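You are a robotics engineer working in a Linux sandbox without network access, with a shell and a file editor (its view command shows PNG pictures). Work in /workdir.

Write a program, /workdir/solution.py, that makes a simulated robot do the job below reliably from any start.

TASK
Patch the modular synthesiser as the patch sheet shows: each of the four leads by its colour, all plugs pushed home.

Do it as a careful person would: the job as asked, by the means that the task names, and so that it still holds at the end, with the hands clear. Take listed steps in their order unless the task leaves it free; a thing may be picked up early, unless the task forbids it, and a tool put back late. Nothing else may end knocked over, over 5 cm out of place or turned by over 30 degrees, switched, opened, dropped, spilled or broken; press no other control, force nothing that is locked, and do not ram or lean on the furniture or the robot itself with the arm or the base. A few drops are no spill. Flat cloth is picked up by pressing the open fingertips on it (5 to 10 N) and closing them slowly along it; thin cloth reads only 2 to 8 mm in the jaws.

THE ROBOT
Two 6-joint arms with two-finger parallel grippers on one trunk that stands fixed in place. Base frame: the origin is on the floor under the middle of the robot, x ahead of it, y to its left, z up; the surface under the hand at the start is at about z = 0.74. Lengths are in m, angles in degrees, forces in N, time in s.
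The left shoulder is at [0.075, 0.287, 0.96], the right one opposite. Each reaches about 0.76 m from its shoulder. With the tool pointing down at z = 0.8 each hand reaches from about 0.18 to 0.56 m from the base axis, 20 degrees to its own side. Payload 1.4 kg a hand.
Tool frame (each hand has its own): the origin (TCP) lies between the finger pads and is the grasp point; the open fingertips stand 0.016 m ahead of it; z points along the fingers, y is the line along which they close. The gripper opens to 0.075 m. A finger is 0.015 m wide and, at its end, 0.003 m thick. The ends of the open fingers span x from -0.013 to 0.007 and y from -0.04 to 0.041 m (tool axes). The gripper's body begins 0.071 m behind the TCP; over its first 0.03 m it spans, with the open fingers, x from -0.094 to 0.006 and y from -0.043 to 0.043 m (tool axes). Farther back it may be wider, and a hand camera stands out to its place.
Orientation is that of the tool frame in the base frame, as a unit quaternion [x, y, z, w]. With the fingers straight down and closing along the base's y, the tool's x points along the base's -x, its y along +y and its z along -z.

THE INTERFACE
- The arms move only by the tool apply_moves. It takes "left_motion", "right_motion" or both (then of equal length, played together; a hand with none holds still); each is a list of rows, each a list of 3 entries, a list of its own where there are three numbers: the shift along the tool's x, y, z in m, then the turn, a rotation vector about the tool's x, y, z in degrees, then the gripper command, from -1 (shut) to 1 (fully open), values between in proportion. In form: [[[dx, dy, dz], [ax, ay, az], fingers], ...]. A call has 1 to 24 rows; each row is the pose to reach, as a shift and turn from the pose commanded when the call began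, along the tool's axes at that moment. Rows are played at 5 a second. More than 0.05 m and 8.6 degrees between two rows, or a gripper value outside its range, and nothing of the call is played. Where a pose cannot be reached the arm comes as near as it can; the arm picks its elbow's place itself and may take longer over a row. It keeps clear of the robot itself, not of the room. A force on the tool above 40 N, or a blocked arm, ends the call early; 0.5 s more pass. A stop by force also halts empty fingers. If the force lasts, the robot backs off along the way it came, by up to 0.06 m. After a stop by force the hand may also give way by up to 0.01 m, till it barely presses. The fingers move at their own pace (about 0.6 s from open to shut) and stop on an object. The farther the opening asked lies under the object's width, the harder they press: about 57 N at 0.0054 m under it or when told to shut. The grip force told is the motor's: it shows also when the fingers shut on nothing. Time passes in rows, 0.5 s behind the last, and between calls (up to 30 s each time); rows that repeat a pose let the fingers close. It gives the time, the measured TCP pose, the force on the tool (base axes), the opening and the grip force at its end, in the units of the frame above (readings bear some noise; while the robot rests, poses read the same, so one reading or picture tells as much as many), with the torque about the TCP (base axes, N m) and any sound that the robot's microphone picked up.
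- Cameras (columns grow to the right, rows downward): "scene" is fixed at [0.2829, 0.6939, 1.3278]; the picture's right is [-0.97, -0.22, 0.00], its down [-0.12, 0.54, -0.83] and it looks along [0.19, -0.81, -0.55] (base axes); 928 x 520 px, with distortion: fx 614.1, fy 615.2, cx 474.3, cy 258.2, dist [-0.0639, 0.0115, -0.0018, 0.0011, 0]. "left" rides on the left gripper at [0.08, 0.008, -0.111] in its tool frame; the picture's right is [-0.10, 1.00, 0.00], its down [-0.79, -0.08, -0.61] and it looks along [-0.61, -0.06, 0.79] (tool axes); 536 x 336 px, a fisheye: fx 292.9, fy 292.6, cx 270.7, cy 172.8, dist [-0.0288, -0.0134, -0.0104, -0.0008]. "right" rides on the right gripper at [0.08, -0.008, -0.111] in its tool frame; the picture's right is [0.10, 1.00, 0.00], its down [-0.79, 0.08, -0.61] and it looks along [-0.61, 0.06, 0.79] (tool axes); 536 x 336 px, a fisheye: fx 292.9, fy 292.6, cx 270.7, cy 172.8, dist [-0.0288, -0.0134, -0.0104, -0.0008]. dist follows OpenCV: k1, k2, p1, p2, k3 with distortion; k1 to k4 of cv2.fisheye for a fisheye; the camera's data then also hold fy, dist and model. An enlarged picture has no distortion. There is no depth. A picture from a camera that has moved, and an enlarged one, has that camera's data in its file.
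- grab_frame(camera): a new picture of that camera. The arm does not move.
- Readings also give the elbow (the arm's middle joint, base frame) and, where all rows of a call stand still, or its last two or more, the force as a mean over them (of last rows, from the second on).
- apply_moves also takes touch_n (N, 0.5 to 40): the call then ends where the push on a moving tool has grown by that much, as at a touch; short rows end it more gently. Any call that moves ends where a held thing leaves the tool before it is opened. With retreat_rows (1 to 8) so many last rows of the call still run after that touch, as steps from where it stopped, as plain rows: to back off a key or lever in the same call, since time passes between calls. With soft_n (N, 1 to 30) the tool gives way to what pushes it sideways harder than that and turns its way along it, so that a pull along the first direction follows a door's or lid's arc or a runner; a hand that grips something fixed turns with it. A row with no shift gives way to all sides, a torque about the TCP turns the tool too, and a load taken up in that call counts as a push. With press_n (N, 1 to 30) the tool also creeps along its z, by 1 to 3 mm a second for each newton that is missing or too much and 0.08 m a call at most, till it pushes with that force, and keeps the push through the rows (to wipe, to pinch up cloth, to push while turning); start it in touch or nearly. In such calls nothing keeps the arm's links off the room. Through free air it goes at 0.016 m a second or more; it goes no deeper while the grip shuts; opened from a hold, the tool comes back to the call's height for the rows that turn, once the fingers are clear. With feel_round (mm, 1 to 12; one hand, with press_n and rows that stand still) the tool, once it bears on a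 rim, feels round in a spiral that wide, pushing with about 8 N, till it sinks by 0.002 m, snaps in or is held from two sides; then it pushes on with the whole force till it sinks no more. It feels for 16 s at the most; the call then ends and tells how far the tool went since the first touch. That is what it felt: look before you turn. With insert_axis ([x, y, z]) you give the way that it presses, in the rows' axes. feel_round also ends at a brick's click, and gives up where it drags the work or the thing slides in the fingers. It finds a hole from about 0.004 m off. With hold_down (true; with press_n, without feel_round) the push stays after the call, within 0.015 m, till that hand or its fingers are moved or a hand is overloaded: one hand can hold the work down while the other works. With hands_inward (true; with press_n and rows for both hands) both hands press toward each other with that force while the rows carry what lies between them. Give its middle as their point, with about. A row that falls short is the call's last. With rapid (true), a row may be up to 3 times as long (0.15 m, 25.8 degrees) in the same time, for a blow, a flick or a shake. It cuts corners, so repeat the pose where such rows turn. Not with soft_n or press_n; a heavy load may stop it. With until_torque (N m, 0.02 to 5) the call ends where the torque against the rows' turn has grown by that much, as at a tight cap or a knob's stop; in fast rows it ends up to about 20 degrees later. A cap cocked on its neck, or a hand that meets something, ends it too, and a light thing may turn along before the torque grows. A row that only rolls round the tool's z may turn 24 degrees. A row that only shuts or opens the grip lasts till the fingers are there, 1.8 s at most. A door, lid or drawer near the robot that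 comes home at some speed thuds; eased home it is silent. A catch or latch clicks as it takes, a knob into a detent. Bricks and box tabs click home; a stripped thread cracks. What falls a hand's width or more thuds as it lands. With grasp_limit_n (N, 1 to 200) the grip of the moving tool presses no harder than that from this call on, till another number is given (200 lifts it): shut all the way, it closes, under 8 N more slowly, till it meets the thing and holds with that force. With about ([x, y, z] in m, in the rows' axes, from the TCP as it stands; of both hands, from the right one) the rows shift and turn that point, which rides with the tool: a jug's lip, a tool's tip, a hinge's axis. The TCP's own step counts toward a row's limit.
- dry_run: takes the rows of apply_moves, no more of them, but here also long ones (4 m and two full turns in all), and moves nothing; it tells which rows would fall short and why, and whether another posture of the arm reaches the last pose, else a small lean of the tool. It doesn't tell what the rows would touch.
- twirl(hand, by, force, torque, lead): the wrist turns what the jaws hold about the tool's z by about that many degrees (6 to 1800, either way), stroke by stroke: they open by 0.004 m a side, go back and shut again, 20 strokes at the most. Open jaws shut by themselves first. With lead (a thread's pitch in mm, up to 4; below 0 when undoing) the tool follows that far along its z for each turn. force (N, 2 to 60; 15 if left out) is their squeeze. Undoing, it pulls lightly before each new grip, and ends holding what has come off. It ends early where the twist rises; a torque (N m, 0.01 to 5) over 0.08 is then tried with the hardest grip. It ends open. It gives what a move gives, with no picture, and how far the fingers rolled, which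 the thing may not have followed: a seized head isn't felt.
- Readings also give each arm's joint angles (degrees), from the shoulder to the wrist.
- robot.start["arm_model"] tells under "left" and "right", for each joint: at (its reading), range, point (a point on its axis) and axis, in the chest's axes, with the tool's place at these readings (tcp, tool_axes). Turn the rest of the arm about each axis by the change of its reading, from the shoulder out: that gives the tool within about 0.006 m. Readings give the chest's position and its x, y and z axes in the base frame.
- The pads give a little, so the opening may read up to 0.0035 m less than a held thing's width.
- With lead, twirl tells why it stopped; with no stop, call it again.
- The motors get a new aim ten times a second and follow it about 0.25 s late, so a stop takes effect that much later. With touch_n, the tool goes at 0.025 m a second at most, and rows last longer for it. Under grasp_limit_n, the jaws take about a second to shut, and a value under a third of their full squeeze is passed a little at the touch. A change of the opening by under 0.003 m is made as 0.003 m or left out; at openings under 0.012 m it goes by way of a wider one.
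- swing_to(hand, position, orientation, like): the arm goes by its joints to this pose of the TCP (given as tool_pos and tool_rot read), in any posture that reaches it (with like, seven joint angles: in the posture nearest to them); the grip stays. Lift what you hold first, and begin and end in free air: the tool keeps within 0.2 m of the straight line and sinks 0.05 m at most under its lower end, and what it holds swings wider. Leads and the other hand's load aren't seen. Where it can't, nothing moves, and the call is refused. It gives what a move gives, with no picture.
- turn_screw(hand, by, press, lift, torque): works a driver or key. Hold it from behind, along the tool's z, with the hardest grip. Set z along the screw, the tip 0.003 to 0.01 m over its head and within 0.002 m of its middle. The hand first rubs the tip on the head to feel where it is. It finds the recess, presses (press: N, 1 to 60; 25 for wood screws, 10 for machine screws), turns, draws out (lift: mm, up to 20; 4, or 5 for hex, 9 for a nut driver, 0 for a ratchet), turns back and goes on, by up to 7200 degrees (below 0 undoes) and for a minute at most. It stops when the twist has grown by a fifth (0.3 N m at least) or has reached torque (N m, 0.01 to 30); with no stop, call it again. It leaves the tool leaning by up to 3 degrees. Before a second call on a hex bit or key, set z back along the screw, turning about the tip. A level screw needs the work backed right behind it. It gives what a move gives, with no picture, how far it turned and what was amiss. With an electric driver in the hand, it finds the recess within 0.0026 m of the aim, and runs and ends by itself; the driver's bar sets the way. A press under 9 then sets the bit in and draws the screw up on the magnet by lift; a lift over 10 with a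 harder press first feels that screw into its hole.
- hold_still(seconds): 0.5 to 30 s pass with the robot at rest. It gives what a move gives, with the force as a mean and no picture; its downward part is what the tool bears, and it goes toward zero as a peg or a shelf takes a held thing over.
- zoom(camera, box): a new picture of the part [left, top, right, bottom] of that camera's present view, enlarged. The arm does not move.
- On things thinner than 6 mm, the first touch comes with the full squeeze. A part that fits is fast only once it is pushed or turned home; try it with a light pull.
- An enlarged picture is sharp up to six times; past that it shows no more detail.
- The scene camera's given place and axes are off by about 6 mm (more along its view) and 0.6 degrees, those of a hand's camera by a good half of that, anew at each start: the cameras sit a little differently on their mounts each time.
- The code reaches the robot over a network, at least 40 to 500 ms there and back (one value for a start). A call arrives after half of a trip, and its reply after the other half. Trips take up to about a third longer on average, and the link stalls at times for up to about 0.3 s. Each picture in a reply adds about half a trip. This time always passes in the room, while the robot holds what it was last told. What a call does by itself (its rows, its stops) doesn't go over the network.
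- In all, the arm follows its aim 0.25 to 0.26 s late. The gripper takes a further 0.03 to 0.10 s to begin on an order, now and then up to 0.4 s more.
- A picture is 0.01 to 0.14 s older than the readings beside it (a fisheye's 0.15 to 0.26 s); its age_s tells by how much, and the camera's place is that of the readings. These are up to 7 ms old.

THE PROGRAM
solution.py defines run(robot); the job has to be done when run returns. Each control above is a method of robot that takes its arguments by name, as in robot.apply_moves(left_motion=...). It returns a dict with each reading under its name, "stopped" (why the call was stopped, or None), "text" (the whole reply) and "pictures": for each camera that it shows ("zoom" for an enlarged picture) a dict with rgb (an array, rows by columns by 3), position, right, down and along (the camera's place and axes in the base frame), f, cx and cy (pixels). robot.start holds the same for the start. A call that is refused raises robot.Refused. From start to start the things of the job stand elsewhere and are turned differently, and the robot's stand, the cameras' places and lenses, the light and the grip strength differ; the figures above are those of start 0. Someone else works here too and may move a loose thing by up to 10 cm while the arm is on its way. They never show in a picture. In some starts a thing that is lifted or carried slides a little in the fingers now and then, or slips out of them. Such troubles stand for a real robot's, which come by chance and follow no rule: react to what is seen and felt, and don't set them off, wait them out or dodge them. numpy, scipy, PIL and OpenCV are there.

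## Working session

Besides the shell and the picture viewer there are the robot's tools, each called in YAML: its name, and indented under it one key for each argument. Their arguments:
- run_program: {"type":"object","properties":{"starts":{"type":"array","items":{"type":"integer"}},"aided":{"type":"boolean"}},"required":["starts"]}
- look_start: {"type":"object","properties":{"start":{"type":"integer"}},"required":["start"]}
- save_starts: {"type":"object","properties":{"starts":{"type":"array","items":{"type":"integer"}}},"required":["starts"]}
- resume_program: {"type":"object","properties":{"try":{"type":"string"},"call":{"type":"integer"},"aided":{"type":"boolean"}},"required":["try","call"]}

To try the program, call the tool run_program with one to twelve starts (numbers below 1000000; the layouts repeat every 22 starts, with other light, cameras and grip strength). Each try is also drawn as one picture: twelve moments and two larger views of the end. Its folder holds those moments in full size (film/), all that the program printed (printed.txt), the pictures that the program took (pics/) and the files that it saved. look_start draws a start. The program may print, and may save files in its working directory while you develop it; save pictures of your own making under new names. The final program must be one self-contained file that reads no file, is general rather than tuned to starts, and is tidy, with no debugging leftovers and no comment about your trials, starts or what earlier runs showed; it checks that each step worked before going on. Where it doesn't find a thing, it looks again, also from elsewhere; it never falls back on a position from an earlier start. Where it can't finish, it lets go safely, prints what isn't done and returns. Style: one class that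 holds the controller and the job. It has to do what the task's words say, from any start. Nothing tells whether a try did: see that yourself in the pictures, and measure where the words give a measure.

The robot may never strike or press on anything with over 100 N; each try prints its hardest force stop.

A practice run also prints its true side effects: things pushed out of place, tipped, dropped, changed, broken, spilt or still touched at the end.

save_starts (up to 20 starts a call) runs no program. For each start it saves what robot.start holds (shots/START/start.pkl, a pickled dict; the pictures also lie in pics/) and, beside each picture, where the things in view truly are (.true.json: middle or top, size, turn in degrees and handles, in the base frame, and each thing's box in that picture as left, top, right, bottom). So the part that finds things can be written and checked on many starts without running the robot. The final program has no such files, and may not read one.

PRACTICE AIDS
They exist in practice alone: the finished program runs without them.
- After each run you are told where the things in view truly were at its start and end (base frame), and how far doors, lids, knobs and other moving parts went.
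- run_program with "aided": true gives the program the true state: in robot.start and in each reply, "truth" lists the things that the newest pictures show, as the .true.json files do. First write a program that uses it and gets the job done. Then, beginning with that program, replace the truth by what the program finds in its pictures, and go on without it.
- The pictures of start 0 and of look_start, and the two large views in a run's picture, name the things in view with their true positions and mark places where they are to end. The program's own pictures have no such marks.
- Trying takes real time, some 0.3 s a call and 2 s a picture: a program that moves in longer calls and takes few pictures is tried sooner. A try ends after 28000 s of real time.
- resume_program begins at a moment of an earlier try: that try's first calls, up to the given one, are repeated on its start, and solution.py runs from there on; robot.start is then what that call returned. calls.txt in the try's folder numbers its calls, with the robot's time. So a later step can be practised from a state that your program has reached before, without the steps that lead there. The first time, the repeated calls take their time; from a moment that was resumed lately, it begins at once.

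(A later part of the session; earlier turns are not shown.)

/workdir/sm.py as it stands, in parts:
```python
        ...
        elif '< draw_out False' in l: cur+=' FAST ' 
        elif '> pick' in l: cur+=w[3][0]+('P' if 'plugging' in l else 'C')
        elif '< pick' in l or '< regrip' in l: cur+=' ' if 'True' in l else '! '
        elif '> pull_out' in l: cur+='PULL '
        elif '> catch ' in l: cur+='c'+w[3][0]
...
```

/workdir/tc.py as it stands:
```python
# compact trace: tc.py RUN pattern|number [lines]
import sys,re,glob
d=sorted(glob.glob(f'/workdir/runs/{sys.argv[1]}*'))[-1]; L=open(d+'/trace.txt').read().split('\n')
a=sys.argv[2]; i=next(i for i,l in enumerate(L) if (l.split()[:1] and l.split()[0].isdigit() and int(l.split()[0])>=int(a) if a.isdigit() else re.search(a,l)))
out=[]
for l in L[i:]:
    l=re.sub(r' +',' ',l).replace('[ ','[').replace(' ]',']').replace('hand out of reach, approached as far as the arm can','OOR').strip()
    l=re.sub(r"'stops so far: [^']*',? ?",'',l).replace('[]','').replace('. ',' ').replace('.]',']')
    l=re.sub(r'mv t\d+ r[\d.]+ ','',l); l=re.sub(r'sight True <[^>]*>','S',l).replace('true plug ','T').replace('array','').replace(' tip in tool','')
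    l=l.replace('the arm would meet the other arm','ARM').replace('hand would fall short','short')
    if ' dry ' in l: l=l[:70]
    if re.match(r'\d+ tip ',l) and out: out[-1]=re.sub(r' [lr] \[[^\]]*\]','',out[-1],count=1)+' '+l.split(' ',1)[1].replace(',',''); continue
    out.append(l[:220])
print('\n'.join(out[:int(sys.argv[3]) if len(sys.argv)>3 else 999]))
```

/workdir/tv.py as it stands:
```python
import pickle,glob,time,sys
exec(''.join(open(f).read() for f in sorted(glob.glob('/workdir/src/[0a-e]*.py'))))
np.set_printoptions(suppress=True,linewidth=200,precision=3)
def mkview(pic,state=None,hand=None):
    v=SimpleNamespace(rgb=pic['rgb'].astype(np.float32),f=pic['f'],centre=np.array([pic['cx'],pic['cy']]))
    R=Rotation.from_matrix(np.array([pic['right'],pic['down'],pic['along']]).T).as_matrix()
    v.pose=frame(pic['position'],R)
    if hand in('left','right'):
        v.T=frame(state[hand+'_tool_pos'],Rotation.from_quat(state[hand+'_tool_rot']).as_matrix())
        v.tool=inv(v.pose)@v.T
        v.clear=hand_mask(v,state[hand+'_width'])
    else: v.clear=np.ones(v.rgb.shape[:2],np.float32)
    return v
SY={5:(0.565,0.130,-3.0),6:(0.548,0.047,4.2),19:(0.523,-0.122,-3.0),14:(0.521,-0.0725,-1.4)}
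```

run_program:
  starts: [133,145,128,129,139,136]
  aided: true

```text
start 133: the program ran to its end; ended at 745 s after 514 calls; force stops 0; side effects: none; picture: runs/032_start133/film.png
truly, at the start (base frame, m): red synthesiser lead middle [0.458, 0.053, 0.743]; red patch plug middle [0.364, 0.055, 0.745], turned -78.0 degrees; red patch plug middle [0.374, 0.012, 0.745], turned -78.0 degrees; yellow synthesiser lead middle [0.352, -0.289, 0.743]; yellow patch plug middle [0.286, -0.221, 0.745], turned -122.0 degrees; yellow patch plug middle [0.263, -0.259, 0.745], turned -122.0 degrees; green synthesiser lead middle [0.399, 0.166, 0.743]; green patch plug middle [0.311, 0.199, 0.745], turned -97.0 degrees; green patch plug middle [0.306, 0.155, 0.745], turned -97.0 degrees; blue synthesiser lead middle [0.432, -0.147, 0.743]; blue patch plug middle [0.339, -0.134, 0.745], turned -85.0 degrees; blue patch plug middle [0.343, -0.178, 0.745], turned -85.0 degrees; oscillator knob middle [0.54, 0.062, 0.805], turned to 0.0 degrees (shut -135.0, open 135.0); filter knob middle [0.547, 0.003, 0.805], turned to 0.0 degrees (shut -135.0, open 135.0); wave knob middle [0.553, -0.057, 0.805], turned to 0.0 degrees (shut -135.0, open 135.0); envelope knob middle [0.56, -0.117, 0.805], turned to 0.0 degrees (shut -135.0, open 135.0)
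truly, at the end (base frame, m): red synthesiser lead middle [0.539, 0.042, 0.884]; red patch plug middle [0.511, 0.013, 0.808], turned -169.0 degrees; red patch plug middle [0.504, 0.073, 0.808], turned -134.0 degrees; yellow synthesiser lead middle [0.517, -0.014, 0.889]; yellow patch plug middle [0.517, -0.046, 0.808], turned -59.0 degrees; yellow patch plug middle [0.48, -0.005, 0.808], turned 8.0 degrees; green synthesiser lead middle [0.554, -0.164, 0.843]; green patch plug middle [0.527, -0.136, 0.808], turned -107.0 degrees; green patch plug middle [0.499, -0.184, 0.808], turned 127.0 degrees; blue synthesiser lead middle [0.559, -0.079, 0.844]; blue patch plug middle [0.53, -0.165, 0.808], turned -98.0 degrees; blue patch plug middle [0.514, -0.016, 0.808], turned 15.0 degrees; amplifier knob middle [0.566, -0.177, 0.805], turned to 0.0 degrees (shut -135.0, open 135.0); envelope knob middle [0.559, -0.117, 0.805], turned to 0.0 degrees (shut -135.0, open 135.0); oscillator knob middle [0.539, 0.062, 0.805], turned to 0.0 degrees (shut -135.0, open 135.0); wave knob middle [0.553, -0.057, 0.805], turned to 0.0 degrees (shut -135.0, open 135.0)
truly, parts that move: oscillator knob turns from -135 (shut) to 135 (open) degrees: 0 at the start, 0 to 0 on the way, 0 at the end; filter knob turns from -135 (shut) to 135 (open) degrees: 0 at the start, 0 to 0 on the way, 0 at the end; wave knob turns from -135 (shut) to 135 (open) degrees: 0 at the start, 0 to 0 on the way, 0 at the end; envelope knob turns from -135 (shut) to 135 (open) degrees: 0 at the start, 0 to 0 on the way, 0 at the end; amplifier knob turns from -135 (shut) to 135 (open) degrees: 0 at the start, 0 to 0 on the way, 0 at the end
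calls 514 real 1644

start 145: the program ran to its end; ended at 1294 s after 863 calls; force stops 0; side effects: none; picture: runs/032_start145/film.png
truly, at the start (base frame, m): red synthesiser lead middle [0.456, 0.112, 0.743]; red patch plug middle [0.366, 0.14, 0.745], turned -94.0 degrees; red patch plug middle [0.363, 0.096, 0.745], turned -94.0 degrees; yellow synthesiser lead middle [0.514, -0.3, 0.743]; yellow patch plug middle [0.42, -0.3, 0.745], turned -77.0 degrees; yellow patch plug middle [0.43, -0.342, 0.745], turned -77.0 degrees; green synthesiser lead middle [0.484, 0.191, 0.742]; green patch plug middle [0.428, 0.235, 0.745], turned -104.0 degrees; green patch plug middle [0.417, 0.192, 0.745], turned -104.0 degrees; blue synthesiser lead middle [0.463, -0.117, 0.743]; blue patch plug middle [0.372, -0.096, 0.745], turned -90.0 degrees; blue patch plug middle [0.372, -0.14, 0.745], turned -90.0 degrees; amplifier knob middle [0.571, -0.083, 0.805], turned to -0.0 degrees (shut -135.0, open 135.0); oscillator knob middle [0.571, 0.157, 0.805], turned to -0.0 degrees (shut -135.0, open 135.0); filter knob middle [0.571, 0.097, 0.805], turned to -0.0 degrees (shut -135.0, open 135.0); wave knob middle [0.571, 0.037, 0.805], turned to -0.0 degrees (shut -135.0, open 135.0)
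truly, at the end (base frame, m): red synthesiser lead middle [0.57, 0.143, 0.876]; red patch plug middle [0.534, 0.112, 0.808], turned -78.0 degrees; red patch plug middle [0.535, 0.173, 0.808], turned -83.0 degrees; yellow synthesiser lead middle [0.523, 0.056, 0.894]; yellow patch plug middle [0.501, 0.098, 0.808], turned 36.0 degrees; yellow patch plug middle [0.533, 0.052, 0.808], turned -125.0 degrees; green synthesiser lead middle [0.516, -0.07, 0.849]; green patch plug middle [0.498, -0.082, 0.808], turned -135.0 degrees; green patch plug middle [0.531, -0.037, 0.808], turned -66.0 degrees; blue synthesiser lead middle [0.567, 0.016, 0.842]; blue patch plug middle [0.531, -0.067, 0.808], turned -84.0 degrees; blue patch plug middle [0.533, 0.082, 0.808], turned 27.0 degrees; oscillator knob middle [0.569, 0.157, 0.805], turned to 0.0 degrees (shut -135.0, open 135.0); amplifier knob middle [0.565, -0.083, 0.805], turned to 0.0 degrees (shut -135.0, open 135.0); filter knob middle [0.568, 0.097, 0.805], turned to 0.0 degrees (shut -135.0, open 135.0); envelope knob middle [0.566, -0.023, 0.805], turned to 0.0 degrees (shut -135.0, open 135.0)
truly, parts that move: amplifier knob turns from -135 (shut) to 135 (open) degrees: -0 at the start, -0 to -0 on the way, 0 at the end; oscillator knob turns from -135 (shut) to 135 (open) degrees: -0 at the start, -0 to -0 on the way, 0 at the end; filter knob turns from -135 (shut) to 135 (open) degrees: -0 at the start, -0 to -0 on the way, 0 at the end; wave knob turns from -135 (shut) to 135 (open) degrees: -0 at the start, -0 to -0 on the way, 0 at the end; envelope knob turns from -135 (shut) to 135 (open) degrees: 0 at the start, 0 to 0 on the way, 0 at the end
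Trouble with the red lead: the lead is caught under the synthesiser.
Trouble with the red lead: the left hand did not catch the hanging plug.
Trouble with the green lead: the lead is caught under the synthesiser.
calls 863 real 2906

start 128: the program ran to its end; ended at 1076 s after 808 calls; force stops 0; side effects: none; picture: runs/032_start128/film.png
truly, at the start (base frame, m): red synthesiser lead middle [0.47, 0.147, 0.742]; red patch plug middle [0.381, 0.118, 0.745], turned -59.0 degrees; red patch plug middle [0.404, 0.079, 0.746], turned -57.0 degrees; yellow synthesiser lead middle [0.347, -0.202, 0.743]; yellow patch plug middle [0.255, -0.18, 0.745], turned -90.0 degrees; yellow patch plug middle [0.255, -0.224, 0.745], turned -90.0 degrees; green synthesiser lead middle [0.447, 0.202, 0.745]; green patch plug middle [0.389, 0.276, 0.745], turned -126.0 degrees; green patch plug middle [0.353, 0.228, 0.745], turned -118.0 degrees; blue synthesiser lead middle [0.429, -0.127, 0.743]; blue patch plug middle [0.354, -0.072, 0.745], turned -113.0 degrees; blue patch plug middle [0.337, -0.112, 0.745], turned -113.0 degrees; amplifier knob middle [0.543, -0.127, 0.805], turned to 0.0 degrees (shut -135.0, open 135.0); envelope knob middle [0.542, -0.067, 0.805], turned to 0.0 degrees (shut -135.0, open 135.0); wave knob middle [0.541, -0.007, 0.805], turned to 0.0 degrees (shut -135.0, open 135.0); modular synthesiser middle [0.519, -0.007, 0.77], turned -89.0 degrees
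truly, at the end (base frame, m): red synthesiser lead middle [0.551, 0.089, 0.857]; red patch plug middle [0.505, 0.068, 0.808], turned 165.0 degrees; red patch plug middle [0.505, 0.128, 0.808], turned -37.0 degrees; yellow synthesiser lead middle [0.493, 0.074, 0.852]; yellow patch plug middle [0.506, 0.008, 0.808], turned -63.0 degrees; yellow patch plug middle [0.443, 0.068, 0.762], turned 24.0 degrees; green synthesiser lead middle [0.508, -0.115, 0.891]; green patch plug middle [0.474, -0.127, 0.808], turned 179.0 degrees; green patch plug middle [0.507, -0.082, 0.808], turned 143.0 degrees; blue synthesiser lead middle [0.507, -0.044, 0.884]; blue patch plug middle [0.506, 0.038, 0.808], turned 52.0 degrees; blue patch plug middle [0.507, -0.112, 0.808], turned -127.0 degrees; amplifier knob middle [0.541, -0.126, 0.805], turned to -0.0 degrees (shut -135.0, open 135.0); oscillator knob middle [0.539, 0.114, 0.805], turned to -0.0 degrees (shut -135.0, open 135.0); envelope knob middle [0.541, -0.066, 0.805], turned to -0.0 degrees (shut -135.0, open 135.0); filter knob middle [0.539, 0.054, 0.805], turned to -0.0 degrees (shut -135.0, open 135.0)
truly, parts that move: amplifier knob turns from -135 (shut) to 135 (open) degrees: 0 at the start, 0 to 0 on the way, -0 at the end; envelope knob turns from -135 (shut) to 135 (open) degrees: 0 at the start, 0 to 0 on the way, -0 at the end; wave knob turns from -135 (shut) to 135 (open) degrees: 0 at the start, 0 to 0 on the way, -0 at the end; oscillator knob turns from -135 (shut) to 135 (open) degrees: 0 at the start, 0 to 0 on the way, -0 at the end; filter knob turns from -135 (shut) to 135 (open) degrees: 0 at the start, 0 to 0 on the way, -0 at the end
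Trouble with the yellow lead: a yellow plug does not sit right in the fingers.
Trouble with the yellow lead: the left hand got no hold of a yellow plug.
Trouble with the yellow lead: the left hand got no hold of a yellow plug.
Trouble with the yellow lead: the left hand got no hold of a yellow plug.
Trouble with the yellow lead: the left hand got no hold of a yellow plug.
Trouble with the yellow lead: the left hand got no hold of a yellow plug.
Trouble with the yellow lead: the left hand got no hold of a yellow plug.
Trouble with the yellow lead: the left hand got no hold of a yellow plug.
Trouble with the yellow lead: the left hand got no hold of a yellow plug.
Trouble with the yellow lead: the left hand got no hold of a yellow plug.
Not done: the yellow lead has 1 of its plugs still loose.
calls 808 real 2228

start 129: the program ran to its end; ended at 630 s after 547 calls; force stops 0; side effects: none; picture: runs/032_start129/film.png
truly, at the start (base frame, m): red synthesiser lead middle [0.428, -0.061, 0.743]; red patch plug middle [0.335, -0.074, 0.745], turned -69.0 degrees; red patch plug middle [0.351, -0.115, 0.746], turned -69.0 degrees; yellow synthesiser lead middle [0.337, -0.23, 0.743]; yellow patch plug middle [0.249, -0.262, 0.745], turned -56.0 degrees; yellow patch plug middle [0.273, -0.299, 0.745], turned -57.0 degrees; green synthesiser lead middle [0.339, 0.062, 0.743]; green patch plug middle [0.279, 0.135, 0.745], turned -126.0 degrees; green patch plug middle [0.253, 0.099, 0.745], turned -126.0 degrees; blue synthesiser lead middle [0.338, -0.133, 0.743]; blue patch plug middle [0.245, -0.135, 0.745], turned -75.0 degrees; blue patch plug middle [0.256, -0.178, 0.745], turned -75.0 degrees; amplifier knob middle [0.539,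 -0.243, 0.805], turned to -0.0 degrees (shut -135.0, open 135.0); envelope knob middle [0.542, -0.183, 0.805], turned to -0.0 degrees (shut -135.0, open 135.0); wave knob middle [0.545, -0.123, 0.805], turned to -0.0 degrees (shut -135.0, open 135.0); modular synthesiser middle [0.523, -0.122, 0.77], turned -93.0 degrees
truly, at the end (base frame, m): red synthesiser lead middle [0.548, 0.0, 0.877]; red patch plug middle [0.515, -0.046, 0.808], turned 35.0 degrees; red patch plug middle [0.518, 0.014, 0.808], turned -48.0 degrees; yellow synthesiser lead middle [0.537, -0.078, 0.852]; yellow patch plug middle [0.482, -0.06, 0.808], turned 49.0 degrees; yellow patch plug middle [0.512, -0.106, 0.808], turned -78.0 degrees; green synthesiser lead middle [0.529, -0.23, 0.849]; green patch plug middle [0.508, -0.196, 0.808], turned -119.0 degrees; green patch plug middle [0.473, -0.239, 0.808], turned 121.0 degrees; blue synthesiser lead middle [0.55, -0.158, 0.856]; blue patch plug middle [0.514, -0.076, 0.808], turned 128.0 degrees; blue patch plug middle [0.506, -0.226, 0.808], turned -78.0 degrees; amplifier knob middle [0.539, -0.243, 0.805], turned to 0.0 degrees (shut -135.0, open 135.0); envelope knob middle [0.542, -0.183, 0.805], turned to 0.0 degrees (shut -135.0, open 135.0); wave knob middle [0.545, -0.123, 0.805], turned to 0.0 degrees (shut -135.0, open 135.0); modular synthesiser middle [0.523, -0.122, 0.77], turned -93.0 degrees
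truly, parts that move: amplifier knob turns from -135 (shut) to 135 (open) degrees: -0 at the start, -0 to -0 on the way, 0 at the end; envelope knob turns from -135 (shut) to 135 (open) degrees: -0 at the start, -0 to -0 on the way, 0 at the end; wave knob turns from -135 (shut) to 135 (open) degrees: -0 at the start, -0 to -0 on the way, 0 at the end; filter knob turns from -135 (shut) to 135 (open) degrees: -0 at the start, -0 to -0 on the way, 0 at the end; oscillator knob turns from -135 (shut) to 135 (open) degrees: -0 at the start, -0 to -0 on the way, 0 at the end
calls 547 real 1571

start 139: the program ran to its end; ended at 997 s after 809 calls; force stops 0; side effects: none; picture: runs/032_start139/film.png
truly, at the start (base frame, m): red synthesiser lead middle [0.381, 0.129, 0.743]; red patch plug middle [0.32, 0.199, 0.745], turned -126.0 degrees; red patch plug middle [0.293, 0.165, 0.745], turned -126.0 degrees; yellow synthesiser lead middle [0.453, -0.031, 0.743]; yellow patch plug middle [0.357, -0.047, 0.745], turned -61.0 degrees; yellow patch plug middle [0.408, -0.128, 0.745], turned -40.0 degrees; green synthesiser lead middle [0.484, 0.203, 0.743]; green patch plug middle [0.419, 0.27, 0.745], turned -122.0 degrees; green patch plug middle [0.396, 0.233, 0.745], turned -122.0 degrees; blue synthesiser lead middle [0.469, 0.007, 0.744]; blue patch plug middle [0.412, 0.076, 0.745], turned -125.0 degrees; blue patch plug middle [0.377, 0.044, 0.746], turned -121.0 degrees; oscillator knob middle [0.583, 0.19, 0.805], turned to 0.0 degrees (shut -135.0, open 135.0); filter knob middle [0.582, 0.13, 0.805], turned to 0.0 degrees (shut -135.0, open 135.0); wave knob middle [0.582, 0.07, 0.805], turned to 0.0 degrees (shut -135.0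, open 135.0); modular synthesiser middle [0.559, 0.07, 0.771], turned -91.0 degrees
truly, at the end (base frame, m): red synthesiser lead middle [0.553, 0.171, 0.892]; red patch plug middle [0.54, 0.145, 0.808], turned 179.0 degrees; red patch plug middle [0.538, 0.205, 0.808], turned -105.0 degrees; yellow synthesiser lead middle [0.523, 0.137, 0.831]; yellow patch plug middle [0.507, 0.129, 0.808], turned 85.0 degrees; yellow patch plug middle [0.54, 0.085, 0.808], turned 39.0 degrees; green synthesiser lead middle [0.528, -0.009, 0.894]; green patch plug middle [0.542, -0.005, 0.808], turned -57.0 degrees; green patch plug middle [0.51, -0.051, 0.808], turned 172.0 degrees; blue synthesiser lead middle [0.574, 0.044, 0.847]; blue patch plug middle [0.543, -0.035, 0.808], turned -130.0 degrees; blue patch plug middle [0.54, 0.115, 0.808], turned 137.0 degrees; oscillator knob middle [0.573, 0.191, 0.805], turned to -0.0 degrees (shut -135.0, open 135.0); filter knob middle [0.574, 0.131, 0.805], turned to -0.0 degrees (shut -135.0, open 135.0); wave knob middle [0.575, 0.071, 0.805], turned to -0.0 degrees (shut -135.0, open 135.0); modular synthesiser middle [0.553, 0.07, 0.77], turned -89.0 degrees
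truly, parts that move: oscillator knob turns from -135 (shut) to 135 (open) degrees: 0 at the start, 0 to 0 on the way, -0 at the end; filter knob turns from -135 (shut) to 135 (open) degrees: 0 at the start, 0 to 0 on the way, -0 at the end; wave knob turns from -135 (shut) to 135 (open) degrees: 0 at the start, 0 to 0 on the way, -0 at the end; amplifier knob turns from -135 (shut) to 135 (open) degrees: 0 at the start, 0 to 0 on the way, -0 at the end; envelope knob turns from -135 (shut) to 135 (open) degrees: 0 at the start, 0 to 0 on the way, -0 at the end
Trouble with the blue lead: the lead is caught under the synthesiser.
Trouble with the blue lead: the lead does not come out from under the synthesiser.
Trouble with the blue lead: the left hand did not get where it was sent.
Trouble with the blue lead: no hand got hold of a blue plug.
Trouble with the yellow lead: the lead is caught under the synthesiser.
calls 809 real 2370

start 136: the program ran to its end; ended at 1095 s after 709 calls; force stops 0; side effects: none; picture: runs/032_start136/film.png
truly, at the start (base frame, m): red synthesiser lead middle [0.513, 0.122, 0.743]; red patch plug middle [0.42, 0.126, 0.745], turned -79.0 degrees; red patch plug middle [0.428, 0.081, 0.746], turned -79.0 degrees; yellow synthesiser lead middle [0.396, -0.157, 0.743]; yellow patch plug middle [0.302, -0.146, 0.745], turned -84.0 degrees; yellow patch plug middle [0.307, -0.189, 0.745], turned -84.0 degrees; green synthesiser lead middle [0.413, 0.222, 0.743]; green patch plug middle [0.321, 0.242, 0.745], turned -88.0 degrees; green patch plug middle [0.323, 0.198, 0.745], turned -88.0 degrees; blue synthesiser lead middle [0.453, 0.074, 0.743]; blue patch plug middle [0.359, 0.082, 0.745], turned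 -82.0 degrees; blue patch plug middle [0.365, 0.039, 0.745], turned -82.0 degrees; oscillator knob middle [0.576, 0.189, 0.805], turned to 0.0 degrees (shut -135.0, open 135.0); filter knob middle [0.579, 0.129, 0.805], turned to 0.0 degrees (shut -135.0, open 135.0); wave knob middle [0.581, 0.069, 0.805], turned to 0.0 degrees (shut -135.0, open 135.0); modular synthesiser middle [0.559, 0.068, 0.77], turned -88.0 degrees
truly, at the end (base frame, m): red synthesiser lead middle [0.53, 0.177, 0.873]; red patch plug middle [0.542, 0.143, 0.808], turned -119.0 degrees; red patch plug middle [0.54, 0.203, 0.808], turned 10.0 degrees; yellow synthesiser lead middle [0.55, 0.122, 0.887]; yellow patch plug middle [0.544, 0.083, 0.808], turned -30.0 degrees; yellow patch plug middle [0.51, 0.127, 0.808], turned 2.0 degrees; green synthesiser lead middle [0.549, -0.037, 0.89]; green patch plug middle [0.517, -0.053, 0.808], turned 180.0 degrees; green patch plug middle [0.548, -0.007, 0.808], turned -113.0 degrees; blue synthesiser lead middle [0.56, 0.033, 0.884]; blue patch plug middle [0.543, 0.113, 0.808], turned 14.0 degrees; blue patch plug middle [0.549, -0.037, 0.808], turned -95.0 degrees; oscillator knob middle [0.574, 0.189, 0.805], turned to 0.0 degrees (shut -135.0, open 135.0); filter knob middle [0.577, 0.129, 0.805], turned to 0.0 degrees (shut -135.0, open 135.0); amplifier knob middle [0.584, -0.051, 0.805], turned to 0.0 degrees (shut -135.0, open 135.0); wave knob middle [0.579, 0.069, 0.805], turned to 0.0 degrees (shut -135.0, open 135.0)
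truly, parts that move: oscillator knob turns from -135 (shut) to 135 (open) degrees: 0 at the start, 0 to 0 on the way, 0 at the end; filter knob turns from -135 (shut) to 135 (open) degrees: 0 at the start, 0 to 0 on the way, 0 at the end; wave knob turns from -135 (shut) to 135 (open) degrees: 0 at the start, 0 to 0 on the way, 0 at the end; amplifier knob turns from -135 (shut) to 135 (open) degrees: 0 at the start, 0 to 0 on the way, 0 at the end; envelope knob turns from -135 (shut) to 135 (open) degrees: 0 at the start, 0 to 0 on the way, 0 at the end
Trouble with the red lead: the lead is caught under the synthesiser.
Trouble with the red lead: the right hand did not get where it was sent.
Trouble with the blue lead: the lead is caught under the synthesiser.
calls 709 real 2598
```

```bash
cd /workdir && sed -i "s/elif '> pull_out' in l: cur+='PULL '/elif '> unhook' in l: cur+='UNHOOK@%s '%w[0]\n        elif '< draw False' in l: cur+='SNAG@%s '%w[0]/; s/elif '> pick' in l: cur+=w\[3\]\[0\]+('P' if 'plugging' in l else 'C')/elif '> pick ' in l: cur+=w[3][0]+('P' if 'plugging' in l else 'B' if 'best' in l else 'C')/; s/elif '< pick' in l or/elif '< pick ' in l or/" sm.py && python sm.py 032 | cut -c1-330
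```

```text
032_start128
 R@20 lC UNHOOK@40 cr cl | r@104 t1 h1 e0 n1 12/0 ok . g-0.0 | l@128 t1 h1 e0 n3 19/0.0 ok . g-0.0 
 B@161 rB UNHOOK@181 cl cr | l@245 t0 h1 e0 n4 19/2.0 ok . g0.0 | r@268 t0 h1 e0 n3 19/0.0 ok . g-0.1 
 Y@297 rB cl | r@347 t1 h1 e0 n3 19/0.0 ok . g-0.2 | l@369 LEAN!@398  LEAN!@400  [400 gauge RuntimeError('a yellow plug does not sit right in the fingers')] 
 Y@406 RETAKE lC! lC! lC! lC! lC! lC!  [433 retake RuntimeError('the left hand got no hold of a yellow plug')] 
 Y@435 RETAKE lC! lC! lC! lC! lC! lC!  [462 retake RuntimeError('the left hand got no hold of a yellow plug')] 
 Y@464 RETAKE lC! lC! lC! lC! lC! lC!  [491 retake RuntimeError('the left hand got no hold of a yellow plug')] 
 Y@493 RETAKE lC! lC! lC! lC! lC! lC!  [520 retake RuntimeError('the left hand got no hold of a yellow plug')] 
 G@522 lC cr cl | l@589 t0 h1 e0 n7 19/0.0 ok . g-0.1 | r@621 t0 h1 e0 n3 19/0.0 ok . g-0.0 
 Y@657 RETAKE lC! lC! lC! lC! lC! lC!  [684 retake RuntimeError('the left hand got no hold of a yellow plug')] 
 Y@686 RETAKE lC! lC! lC! lC! lC! lC!  [713 retake RuntimeError('the left hand got no hold of a yellow plug')] 
 Y@715 RETAKE lC! lC! lC! lC! lC! lC!  [742 retake RuntimeError('the left hand got no hold of a yellow plug')] 
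 Y@744 RETAKE lC! lC! lC! lC! lC! lC!  [771 retake RuntimeError('the left hand got no hold of a yellow plug')] 
 Y@773 RETAKE lC! lC! lC! lC! lC! lC!  [801 retake RuntimeError('the left hand got no hold of a yellow plug')] 
032_start129
 R@20 rC  STOP@42 cl cr | l@88 t0 h1 e0 n2 16/0 ok . g-0.1 | r@111 t0 h1 e0 n8 19/-2.0 ok . g-0.0 
 B@141 rB cl | r@192 t0 h1 e0 n14 22/3.5 ok . g0.0 | l@233 t1 h1 e0 n3 19/0.0 ok . g0.0 
 Y@256 rB cl | r@306 t0 h1 e0 n2 16/0 ok . g-0.2 | l@331 t2 h1 e6 n17 22/-7.0 ok . g1.6 
 G@377 lB cr | l@421 t1 h3 e0 n14 22/3.5 ok . g0.0 | r@508 t1 h1 e0 n14 22/3.5 ok . g0.0 
032_start133
 R@20 lB UNHOOK@40 cr cl | r@104 t0 h1 e0 n8 19/-2.0 ok . g-0.0 | l@135 t0 h1 e0 n3 19/0.0 ok . g-0.1 
 B@162 rB cl cr | l@229 t0 h1 e0 n3 19/0.0 ok . g0.0 | r@257 t1 h1 e0 n11 22/0.0 ok . g0.0 
 Y@292 rB cl | r@336 t1 h1 e0 n3 19/0.0 ok . g-0.2 | l@358 t0 h1 e0 n2 16/0 ok . g0.0 
 G@382 lB cr  LEAN!@427  LEAN!@430 cr | l@456 t1 h1 e0 n4 19/2.0 ok . g-0.0 | r@483 t0 h1 e0 n2 16/0 ok . g0.0 
032_start136
 R@20 lC  STOP@42  STOP@43  STOP@44 SNAG@46  [46 lift_lead RuntimeError('the lead is caught under the synthesiser')] 
 R@52 lC UNHOOK@72  [74 pinch_case RuntimeError('the right hand did not get where it was sent'] 
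 R@80 lC UNHOOK@101 cr cl | r@214 t1 h1 e0 n2 16/0 ok . g-0.1 | l@237 t0 h1 e0 n7 19/0.0 ok . g-0.1 
 B@268 lB  STOP@290  STOP@291  STOP@292 SNAG@293  [293 lift_lead RuntimeError('the lead is caught under the synthesiser')] 
 B@299 rC UNHOOK@321 cl cr | l@401 t1 h2 e0 n1 12/0 ok . g-0.1 | r@454 t0 h1 e0 n3 19/0.0 ok . g-0.1 
 Y@477 rB cl cr | r@544 t1 h1 e0 n2 16/0 ok . g-0.2 | l@567 t0 h1 e0 n1 12/0 ok . g0.1 
 G@592 lB cr | l@637 t1 h1 e0 n3 19/0.0 ok . g-0.1 | r@668 t0 h1 e0 n2 16/0 ok . g0.0 
032_start139
 R@20 lB cr | l@64 t1 h1 e0 n6 19/2.0 ok . g-0.1 | r@95 t0 h1 e0 n2 16/0 ok . g-0.0 
 B@121 lB  STOP@144  STOP@145  STOP@146 SNAG@147  [147 lift_lead RuntimeError('the lead is caught under the synthesiser')] 
 B@153 rC UNHOOK@175  STOP@188  STOP@189  STOP@190 SNAG@191  [195 lift_lead RuntimeError('the lead does not come out from under the synt] 
 B@201 rC UNHOOK@223  [225 pinch_case RuntimeError('the left hand did not get where it was sent')] 
 B@231 rC! rC! rC! rC THUD@298 !  [301 pick_up RuntimeError('no hand got hold of a blue plug')] 
 B@304 rC UNHOOK@339 cl cr | l@424 t1 h1 e0 n2 16/0 ok . g-0.0 | r@449 t2 h1 e0 n2 16/0 ok . g-0.1 
 Y@471 rB  STOP@494  STOP@495  STOP@496 SNAG@497  [497 lift_lead RuntimeError('the lead is caught under the synthesiser')] 
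 Y@503 rC UNHOOK@524 cl cr | r@625 t1 h1 e0 n1 12/0 ok . g-0.3 | l@649 t0 h1 e0 n1 12/0 ok . g0.0 
 G@676 lB UNHOOK@696 cr cl | l@760 t0 h1 e0 n2 16/0 ok . g-0.2 | r@781 t1 h1 e0 n3 19/0.0 ok . g0.1 
032_start145
 R@20 lB  STOP@42  STOP@43  STOP@44 SNAG@45  [45 lift_lead RuntimeError('the lead is caught under the synthesiser')] 
 R@51 lC UNHOOK@72 cr cl [197 catch RuntimeError('the left hand did not catch the hanging plug')] 
 R@203 lC UNHOOK@223 cr cl | r@305 t1 h1 e0 n7 19/0.0 ok . g0.0 | l@335 t0 h1 e0 n3 19/0.0 ok . g0.0 
 B@359 rB UNHOOK@379 cl cr | l@443 t1 h2 e0 n4 19/2.0 ok . g0.1 | r@503 t1 h1 e0 n3 19/0.0 ok . g-0.0 
 Y@530 rB cl cr | r@600 t0 h1 e0 n2 16/0 ok . g-0.1 | l@623 t1 h1 e0 n4 19/2.0 ok . g0.3 
 G@653 lB  STOP@675  STOP@676  STOP@677 SNAG@678  [678 lift_lead RuntimeError('the lead is caught under the synthesiser')] 
 G@684 lC UNHOOK@705 cr cl | l@806 t3 h1 e0 n4 19/2.0 ok . g-0.2 | r@831 t1 h1 e0 n3 19/0.0 ok . g-0.1 
```

```bash
cd /workdir && c() { python tc.py $1 $2 $3 | sed 's/; the commanded pose.*//' | cut -c1-175; echo; }; c 032_start136 39 14; c 032_start145 41 7; c 032_start145 674 7; c 032_start139 143 7; c 032_start129 42 4;  c 032_start133 41 28
```

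```text
39 inspect True grip [12.4 -0.2 -5] axis -12.8 0.3
39 < shut_on True
39 < pick True
39 < pick_up left
40 2 l [416.3 127.7 767.1] [12.5 10.8 1.8] F[0.6 -0.1 -1] w9.6 g55
41 2 r [326.7 -255.9 973.3] [3.3 0.5 2.9] F[0.8 0.4 1.1] w74.9 g0
41 > draw left [<[380 111.8 1030] h-180>]
42 19 l [392.5 127.1 937.5] [6.8 15.4 1.6] F[-2.2 1.4 -1.8] w9.6 g54 stopped in row 14 (left hand): the force on the tool changed by as much as was asked
43 8 l [392.4 125.8 942.5] [6.3 16.2 1.4] F[0.5 0.1 -1.2] w9.6 g55 stopped in row 2 (left hand): the force on the tool changed by as much as was asked
44 7 l [389.6 127 940] [5.9 15.6 1.9] F[-0.1 -1.7 -1.4] w9.6 g55 stopped in row 2 (left hand): the force on the tool changed by as much as was asked
45 10 l [417.8 125.3 774.7] [12.3 11.6 1.5] F[-1.5 -0.6 0] w9.6 g55
46 2 l [416.3 127.6 767.1] [12.5 10.9 1.8] F[-0.5 -0.7 -0.7] w9.6 g54
46 < draw False
46 ! lift_lead RuntimeError('the lead is caught under the synthesiser')

41 2 r [319.4 -261 968.8] [-5.6 -1.5 0.7] F[-0.1 0.2 -0.8] w75.0 g0
41 > draw left [<[380 91.6 1030] h-180>]
42 19 l [373.3 95.9 813.6] [-1.3 2.9 -1.3] F[0.6 0.5 -1.6] w9.2 g58 stopped in row 4 (left hand): the force on the tool changed by as much as was asked
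43 16 l [379.6 96 836.8] [-0.9 5.5 -1.1] F[-0.1 0.4 0] w9.2 g58 stopped in row 3 (left hand): the force on the tool changed by as much as was asked
44 14 l [381.8 96.6 846.1] [-0.6 6.7 -1] F[0 0.4 -0.5] w9.2 g58 stopped in row 2 (left hand): the force on the tool changed by as much as was asked
45 6 l [354.3 96 770.4] [-2.6 -3.3 -1] F[-0.5 -0.5 1.2] w9.2 g58
45 < draw False

674 2 r [317.7 -260.1 968.9] [-5.8 -1.6 0.7] F[1.1 0.1 0.5] w75.0 g0
674 > draw left [<[380 214.7 1030] h-180>]
675 19 l [396.6 216.9 858.7] [-9 6.7 -1.7] F[0.4 -0.1 -1] w9.2 g57 stopped in row 8 (left hand): the force on the tool changed by as much as was asked
676 13 l [394.2 217 869.4] [-7.7 8 -1.6] F[0.9 0.5 -0.6] w9.2 g58 stopped in row 3 (left hand): the force on the tool changed by as much as was asked
677 12 l [392.5 217.5 878.9] [-6.1 9.1 -1.8] F[1.3 -1.8 -0.9] w9.2 g58 stopped in row 2 (left hand): the force on the tool changed by as much as was asked
678 7 l [394.2 221.2 775.1] [-15.6 -2.1 -2.3] F[-0.6 0.2 0.9] w9.2 g58
678 < draw False

143 2 r [303.2 -274 972.6] [-0.3 -5 -0.7] F[0 -0.2 0.3] w75.0 g0
143 > draw left [<[380 47.2 1030] h-180>]
144 19 l [384 37.2 792.7] [-27.3 3.3 -2.4] F[-3.1 2.9 0.4] w9.4 g51 stopped in row 3 (left hand): the force on the tool changed by as much as was asked
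145 17 l [384.8 37.2 795.3] [-26.8 3.6 -2.4] F[-1.5 -0.2 0.3] w9.4 g51 stopped in row 1 (left hand): the force on the tool changed by as much as was asked
146 17 l [387.1 33.8 798.8] [-26.2 4.5 -2.6] F[0.3 -0.4 -0.2] w9.4 g51 stopped in row 2 (left hand): the force on the tool changed by as much as was asked
147 3 l [377.3 43 769.5] [-30.2 -0.1 -1.8] F[-1.1 0.1 0.3] w9.4 g51
147 < draw False

42 19 r [357.3 -72.9 846.7] [13.2 5.1 -1.4] F[-0.5 -0.8 -0.7] w9.0 g60 stopped in row 7 (right hand): the force on the tool changed by as much as was asked
43 14 r [376.5 -77 1024.7] [-1.8 17.8 -0.9] F[-0.9 -1.4 -0.5] w9.0 g60
43 < draw True
43 > catch left

41 9 r [430.6 -226.9 882.8] [-1.3 46.8 5.3] F[-0.8 0.2 -0.3] w35.9 g0
42 S
43 8 r [456.3 -224.5 770.1] [-1.1 46.5 5] F[0.1 -0.6 1.2] w35.9 g0
44 4 r [470.2 -224.5 766] [0.1 45.4 4.3] F[-1.6 -0.8 0.2] w35.9 g0
45 4 r [470 -224.4 765.9] [-0.2 45.3 4.5] F[-3.4 -0.3 2] w14.1 g57
46 7 r [470.6 -225.1 770.5] [0.7 37.1 4.4] F[-0.3 1.4 -9.3] w14.1 g57
47 3 r [471.2 -225.1 771.7] [0.6 36.8 4.3] F[3 1.7 -13.5] w14.1 g57
48 3 r [471.6 -224.9 771.8] [0.6 36.9 4.3] F[1.2 0.8 -12] w14.1 g57
49 3 r [472.5 -224.9 772.5] [0.6 36.9 4.3] F[-1.5 0.8 -12.3] w14.1 g56
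50 3 r [472.9 -224.5 773.8] [0.6 37 4.3] F[0.4 1.4 -15.6] w14.1 g57
51 3 r [477 -225 779] [0.8 38 4.1] F[-1.1 1.7 -14.7] w14.1 g57
52 3 r [483.3 -225.7 785.9] [1.1 39.8 4] F[-0.1 1.6 -14] w14.1 g57
52 > draw left [<[300 241.5 790] h160>,<[300 241.5 970] h160>]
53 18 l [297.4 239.3 789.8] [-19.7 -16.3 -1.1] F[0.5 -0.2 -0.6] w9.2 g57
54 14 l [296.4 241.4 971.1] [-19.7 -14.3 -1.1] F[1 0.4 0.6] w9.2 g57
54 < draw True
55 19 r [467.9 -223.9 766.3] [0.2 44.5 4.8] F[-0.6 -0.2 3.4] w14.1 g57
55 > leave_case right
56 2 r [468.1 -224.7 766.6] [0.5 44.5 4.5] F[-0.6 -0.8 1.4] w30.0 g0
57 7 r [427.6 -223.9 844.5] [0.7 44.5 4.4] F[0.5 -0.8 -0.8] w30.0 g0
57 < unhook True
58 9 r [305.2 -268.8 971.3] [-5.1 -4 -0.9] F[-0.8 -0.3 -0.7] w74.7 g0
58 > draw left [<[380 242 1030] h-180>]
59 8 l [375.6 241 1028.2] [-0.4 18.2 -0.9] F[-0.3 -1.2 0.6] w9.2 g58
59 < draw True
59 > catch right
60 17 l [331.9 -41.1 1132] [44.8 -14.2 -68.1] F[0 0.6 0.4] w9.2 g57
60 > locate_hanging right
```

```bash
cd /workdir && c() { python tc.py $1 $2 $3 | sed 's/; the commanded pose.*//' | cut -c1-200; echo; }; c 032_start136 72 9; c 032_start139 174 27; c 032_start139 223 7; python rv.py 032_start139 3 500 123-124 197-203 233-234 306-307
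```

```text
72 2 l [442.2 50.2 765.8] [24.5 36.1 1.1] F[0.4 -0.1 -0.5] w9.6 g55
72 > unhook left
72 > pinch_case right
73 9 r [423.2 -111.1 913.7] [2.5 40.2 3.5] F[0.2 -0.1 0.3] w36.0 g0 ['right OOR: row 7 (row 7: ARM; short by 0.017 m and 4.0 degrees)']
74 3 r [433.6 -94.4 904.5] [2.6 45.4 3.3] F[-0.4 0 1.1] w36.0 g0 ['right OOR: row 2 (row 2: ARM; short by 0.019 m and 5.0 degrees)']
74 ! pinch_case RuntimeError('the right hand did not get where it was sent')
74 ! unhook RuntimeError('the right hand did not get where it was sent')
74 ! lift_lead RuntimeError('the right hand did not get where it was sent')
74 ! take_lead RuntimeError('the right hand did not get where it was sent')

174 inspect False grip [13.2 0 3.4] axis 155.4 -0.0
174 < shut_on True
174 < pick True
174 < pick_up right
175 2 r [445.5 85.4 763.8] [93.7 21.6 1.9] F[0.8 0.8 -0.1] w8.7 g52
175 > unhook right
175 > pinch_case left
176 9 l [444.1 230.4 886.9] [0.3 46.9 -2.1] F[-0.4 0.6 -0.8] w36.0 g0
177 S
178 8 l [466.2 230.1 774.3] [0.2 46.7 -1.8] F[-1.1 -0.2 0.4] w36.0 g0
179 4 l [481.2 229.2 767.8] [0.3 46 -2.7] F[-3.1 0.5 -0.6] w36.0 g0
180 4 l [481.2 229.9 767.3] [-0.3 46.1 -2.2] F[-2 -0.8 0.1] w13.9 g51
181 7 l [482.7 229.9 773.5] [-1 38.3 -2.8] F[-0.1 -1.9 -9.7] w13.9 g51
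182 3 l [483.2 230 774.6] [-1.1 38 -2.9] F[1.3 -1.7 -11.4] w13.9 g51
183 3 l [483.5 229.8 774.8] [-0.9 38.1 -3] F[1.2 -1.7 -11.7] w13.9 g51
184 3 l [483.7 230 775] [-0.9 38.1 -3] F[3.3 -2.1 -11.5] w13.9 g51
185 3 l [484.6 229.7 775.6] [-0.9 38.2 -3.1] F[1.6 -2.2 -15.1] w13.9 g51
186 3 l [488.1 230.6 778.9] [-0.9 39 -2.8] F[1.4 -1.8 -15.1] w13.9 g52
187 3 l [494.5 231.6 785.7] [-0.6 40.3 -2.6] F[0.4 -0.7 -14.1] w13.9 g51
187 > draw right [<[300 -174.2 790] h-160>,<[300 -174.2 970] h-160>]
188 22 r [446.5 86 765.7] [93.9 21.8 1.6] F[-0.1 0.5 -0.8] w8.6 g51 stopped in row 1 (right hand): the force on the tool changed by as much as was asked
189 22 r [445.8 84.8 764.2] [93.6 21.6 1.8] F[0 -0.4 0.1] w8.6 g51 stopped in row 1 (right hand): the force on the tool changed by as much as was asked
190 22 r [446.2 85 764.7] [93.4 21.6 1.8] F[-0.1 0.4 0.1] w8.6 g51 stopped in row 1 (right hand): the force on the tool changed by as much as was asked
191 2 r [445.9 84.9 765.5] [93.8 21.5 1.8] F[-1 -1.2 0] w8.6 g51
191 < draw False
192 19 l [464.1 228.9 761.5] [-1.3 44.6 -1.7] F[11.3 -2.9 5.3] w13.9 g51
192 > leave_case left

223 2 r [325 84.2 767.7] [108.4 -2.5 1.9] F[-1.1 -3.7 -1.2] w9.4 g51
223 > unhook right
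223 > pinch_case left
224 9 l [386.9 283.8 920.1] [1.5 26.6 -2.7] F[-2.5 0.9 -1.1] w35.7 g0 ['left OOR: row 5 (row 5: ARM; short by 0.007 m and 2.0 degrees)']
225 4 l [408.1 258.2 904.4] [1.7 35.4 -2.7] F[-1.2 0.5 -0.7] w35.7 g0 ['left OOR: row 2 (row 2: ARM; short by 0.021 m and 5.0 degrees)']
225 ! pinch_case RuntimeError('the left hand did not get where it was sent')
225 ! unhook RuntimeError('the left hand did not get where it was sent')

[123, 124, 203, 233, 234, 306, 307]
```

View /workdir/view/m.png

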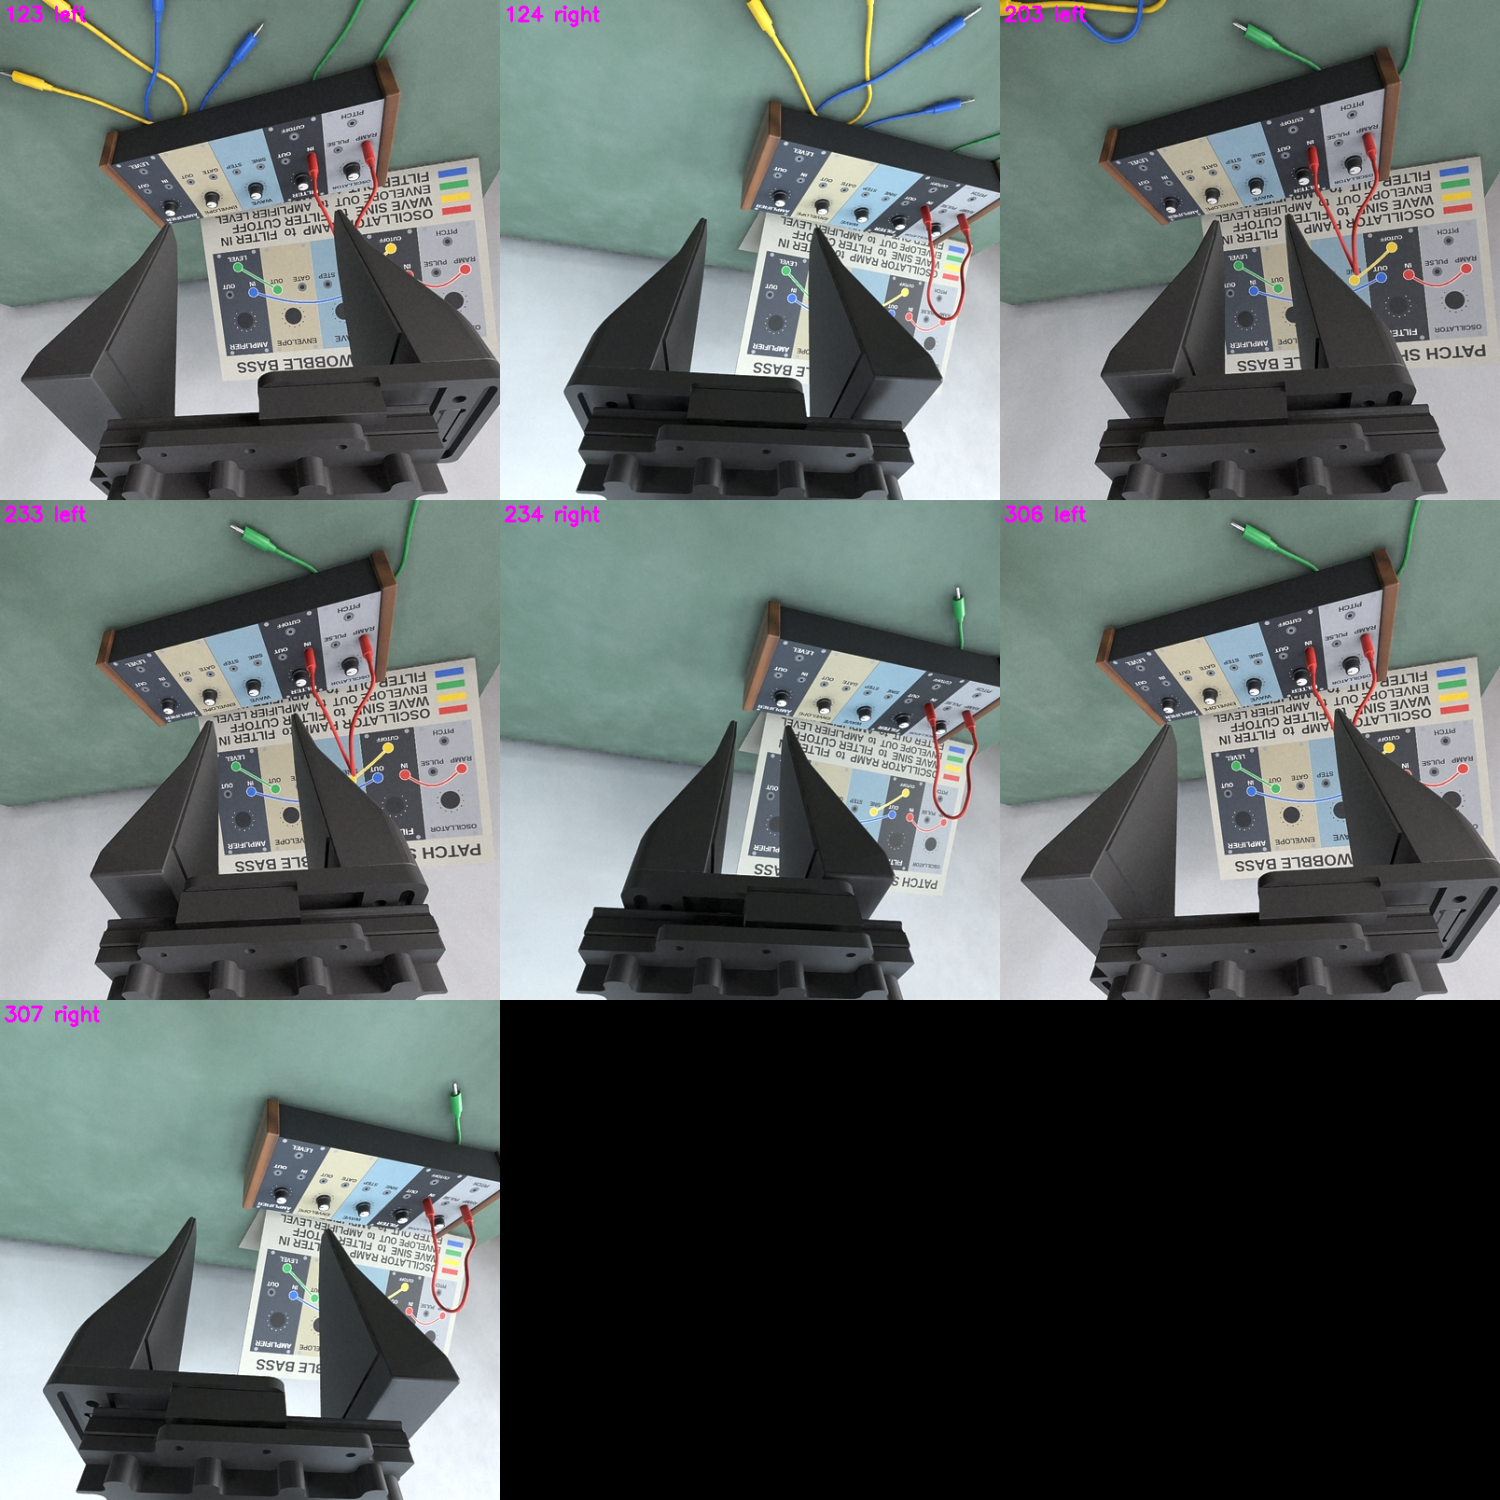

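```bash
cd /workdir && c() { python tc.py $1 $2 $3 | sed 's/; the commanded pose.*//' | cut -c1-170; echo; }; c 032_start128 369 62 | grep -v "^[0-9]* [0-9]* [lr] \[.*g[0-9]* *$"; python rv.py 032_start128 4 380 346-347 371-374 385 398-400 408-411
```

```text
369 > seat left [-45 60 0]
369 > approach left [-45 60 0]
372 S pitch 0.0 tip [-86.2 66.4 31.9] T[431 58 854] tilt 1
372 > find_hole left [-45 60 0] [0,0,0]
372 > aim left [-45 60 0]
374 inspect True grip [11.4 0 1.7] axis 19.4 0.4
375 sight False <[524.3 -7.1 798.2] h0> pitch 0.1 tip [-47.8 59.7 11.8] T[469 52 834] tilt 0
377 sight False <[524.3 -7.1 798.5] h0> pitch 0.1 tip [-46.5 60.1 5.4] T[470 53 828] tilt 0
379 sight False <[524.3 -6.6 799.3] h0> pitch 0.1 tip [-48.5 62.3 2.4] T[468 56 825] tilt 0
379 < aim [909.3 -416.1 -0]
381 sight False <[524.3 -6.6 799.3] h0> pitch 0.4 tip [-48.7 63.5 -1.9] T[468 56 822] tilt 0
381 < find_hole True
381 > ease_in left
382 5 [-20.1 69.3 -5.2] F[-1.7 1.1 6.7] w8.6 g52 tip [-46.8 62.5 -2.5] (([469. 55. 822]) 1)
383 sight False <[524.3 -6.6 799.3] h0> pitch -0.8 tip [-46.8 62.5 -2.5] T[469 55 822] tilt 1
384 6 [-20.2 69 -5] F[-3.5 1.7 9] w8.6 g52 tip [-47 62.5 -3.4] (([470. 55. 822]) 1)
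385 sight False <[524.3 -6.6 799.3] h0> pitch -0.5 tip [-47 62.5 -3.4] T[470 55 822] tilt 1
386 3 [-20.5 66.6 -4.5] F[-3.4 0.7 9.2] w8.6 g52 tip [-47 62.9 -3.4] (([471. 55. 822]) 4)
387 sight False <[524.3 -6.6 799.3] h0> pitch 1.6 tip [-47 62.9 -3.4] T[471 55 822] tilt 4
388 3 [-18.7 72 -6.7] F[-2 1.2 9] w8.6 g51 tip [-47 62.4 -3.4] (([469. 56. 822]) 1)
389 sight False <[524.3 -6.6 799.3] h0> pitch -3.1 tip [-47 62.4 -3.4] T[469 56 822] tilt 1
390 4 [-21.1 63.7 -3.9] F[-2.5 0.8 8.4] w8.6 g51 tip [-46.5 62.6 -3.4] (([472. 54. 822]) 7)
391 sight False <[524.3 -6.6 799.3] h0> pitch 4.2 tip [-46.5 62.6 -3.4] T[472 54 822] tilt 8
392 4 [-16.6 75.3 -9.1] F[-1.3 1.7 9.1] w8.6 g52 tip [-46.2 61.2 -3.4] (([468. 56. 822]) 3)
393 sight False <[524.3 -6.6 799.3] h0> pitch -6.0 tip [-46.2 61.2 -3.4] T[468 56 822] tilt 3
393 > draw_out left
395 < draw_out True
396 > gauge
398 lean False grip [10.7 0 1.2] axis 14.1 0.4 tilt 26.1 26
400 lean False grip [10.8 0 1.2] axis 14.1 0.4 tilt 26.1 26
400 ! gauge RuntimeError('a yellow plug does not sit right in the fingers')
400 ! seat RuntimeError('a yellow plug does not sit right in the fingers')
400 ! plug_in RuntimeError('a yellow plug does not sit right in the fingers')
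400 > back_off
402 > lay_down
406 > take_lead 1
406 > find_panel
409 < find_panel [[_,<[-89.1 -104.9 372.1] h59>],[_,<[77.4 -110.8 379.5] h121>]]
409 > retake left
409 > survey
412 < survey [[<[447.9 67.2 745.1] h43>],[_,_]]

[346, 347, 372, 374, 385, 398, 400, 408, 409, 411]
```

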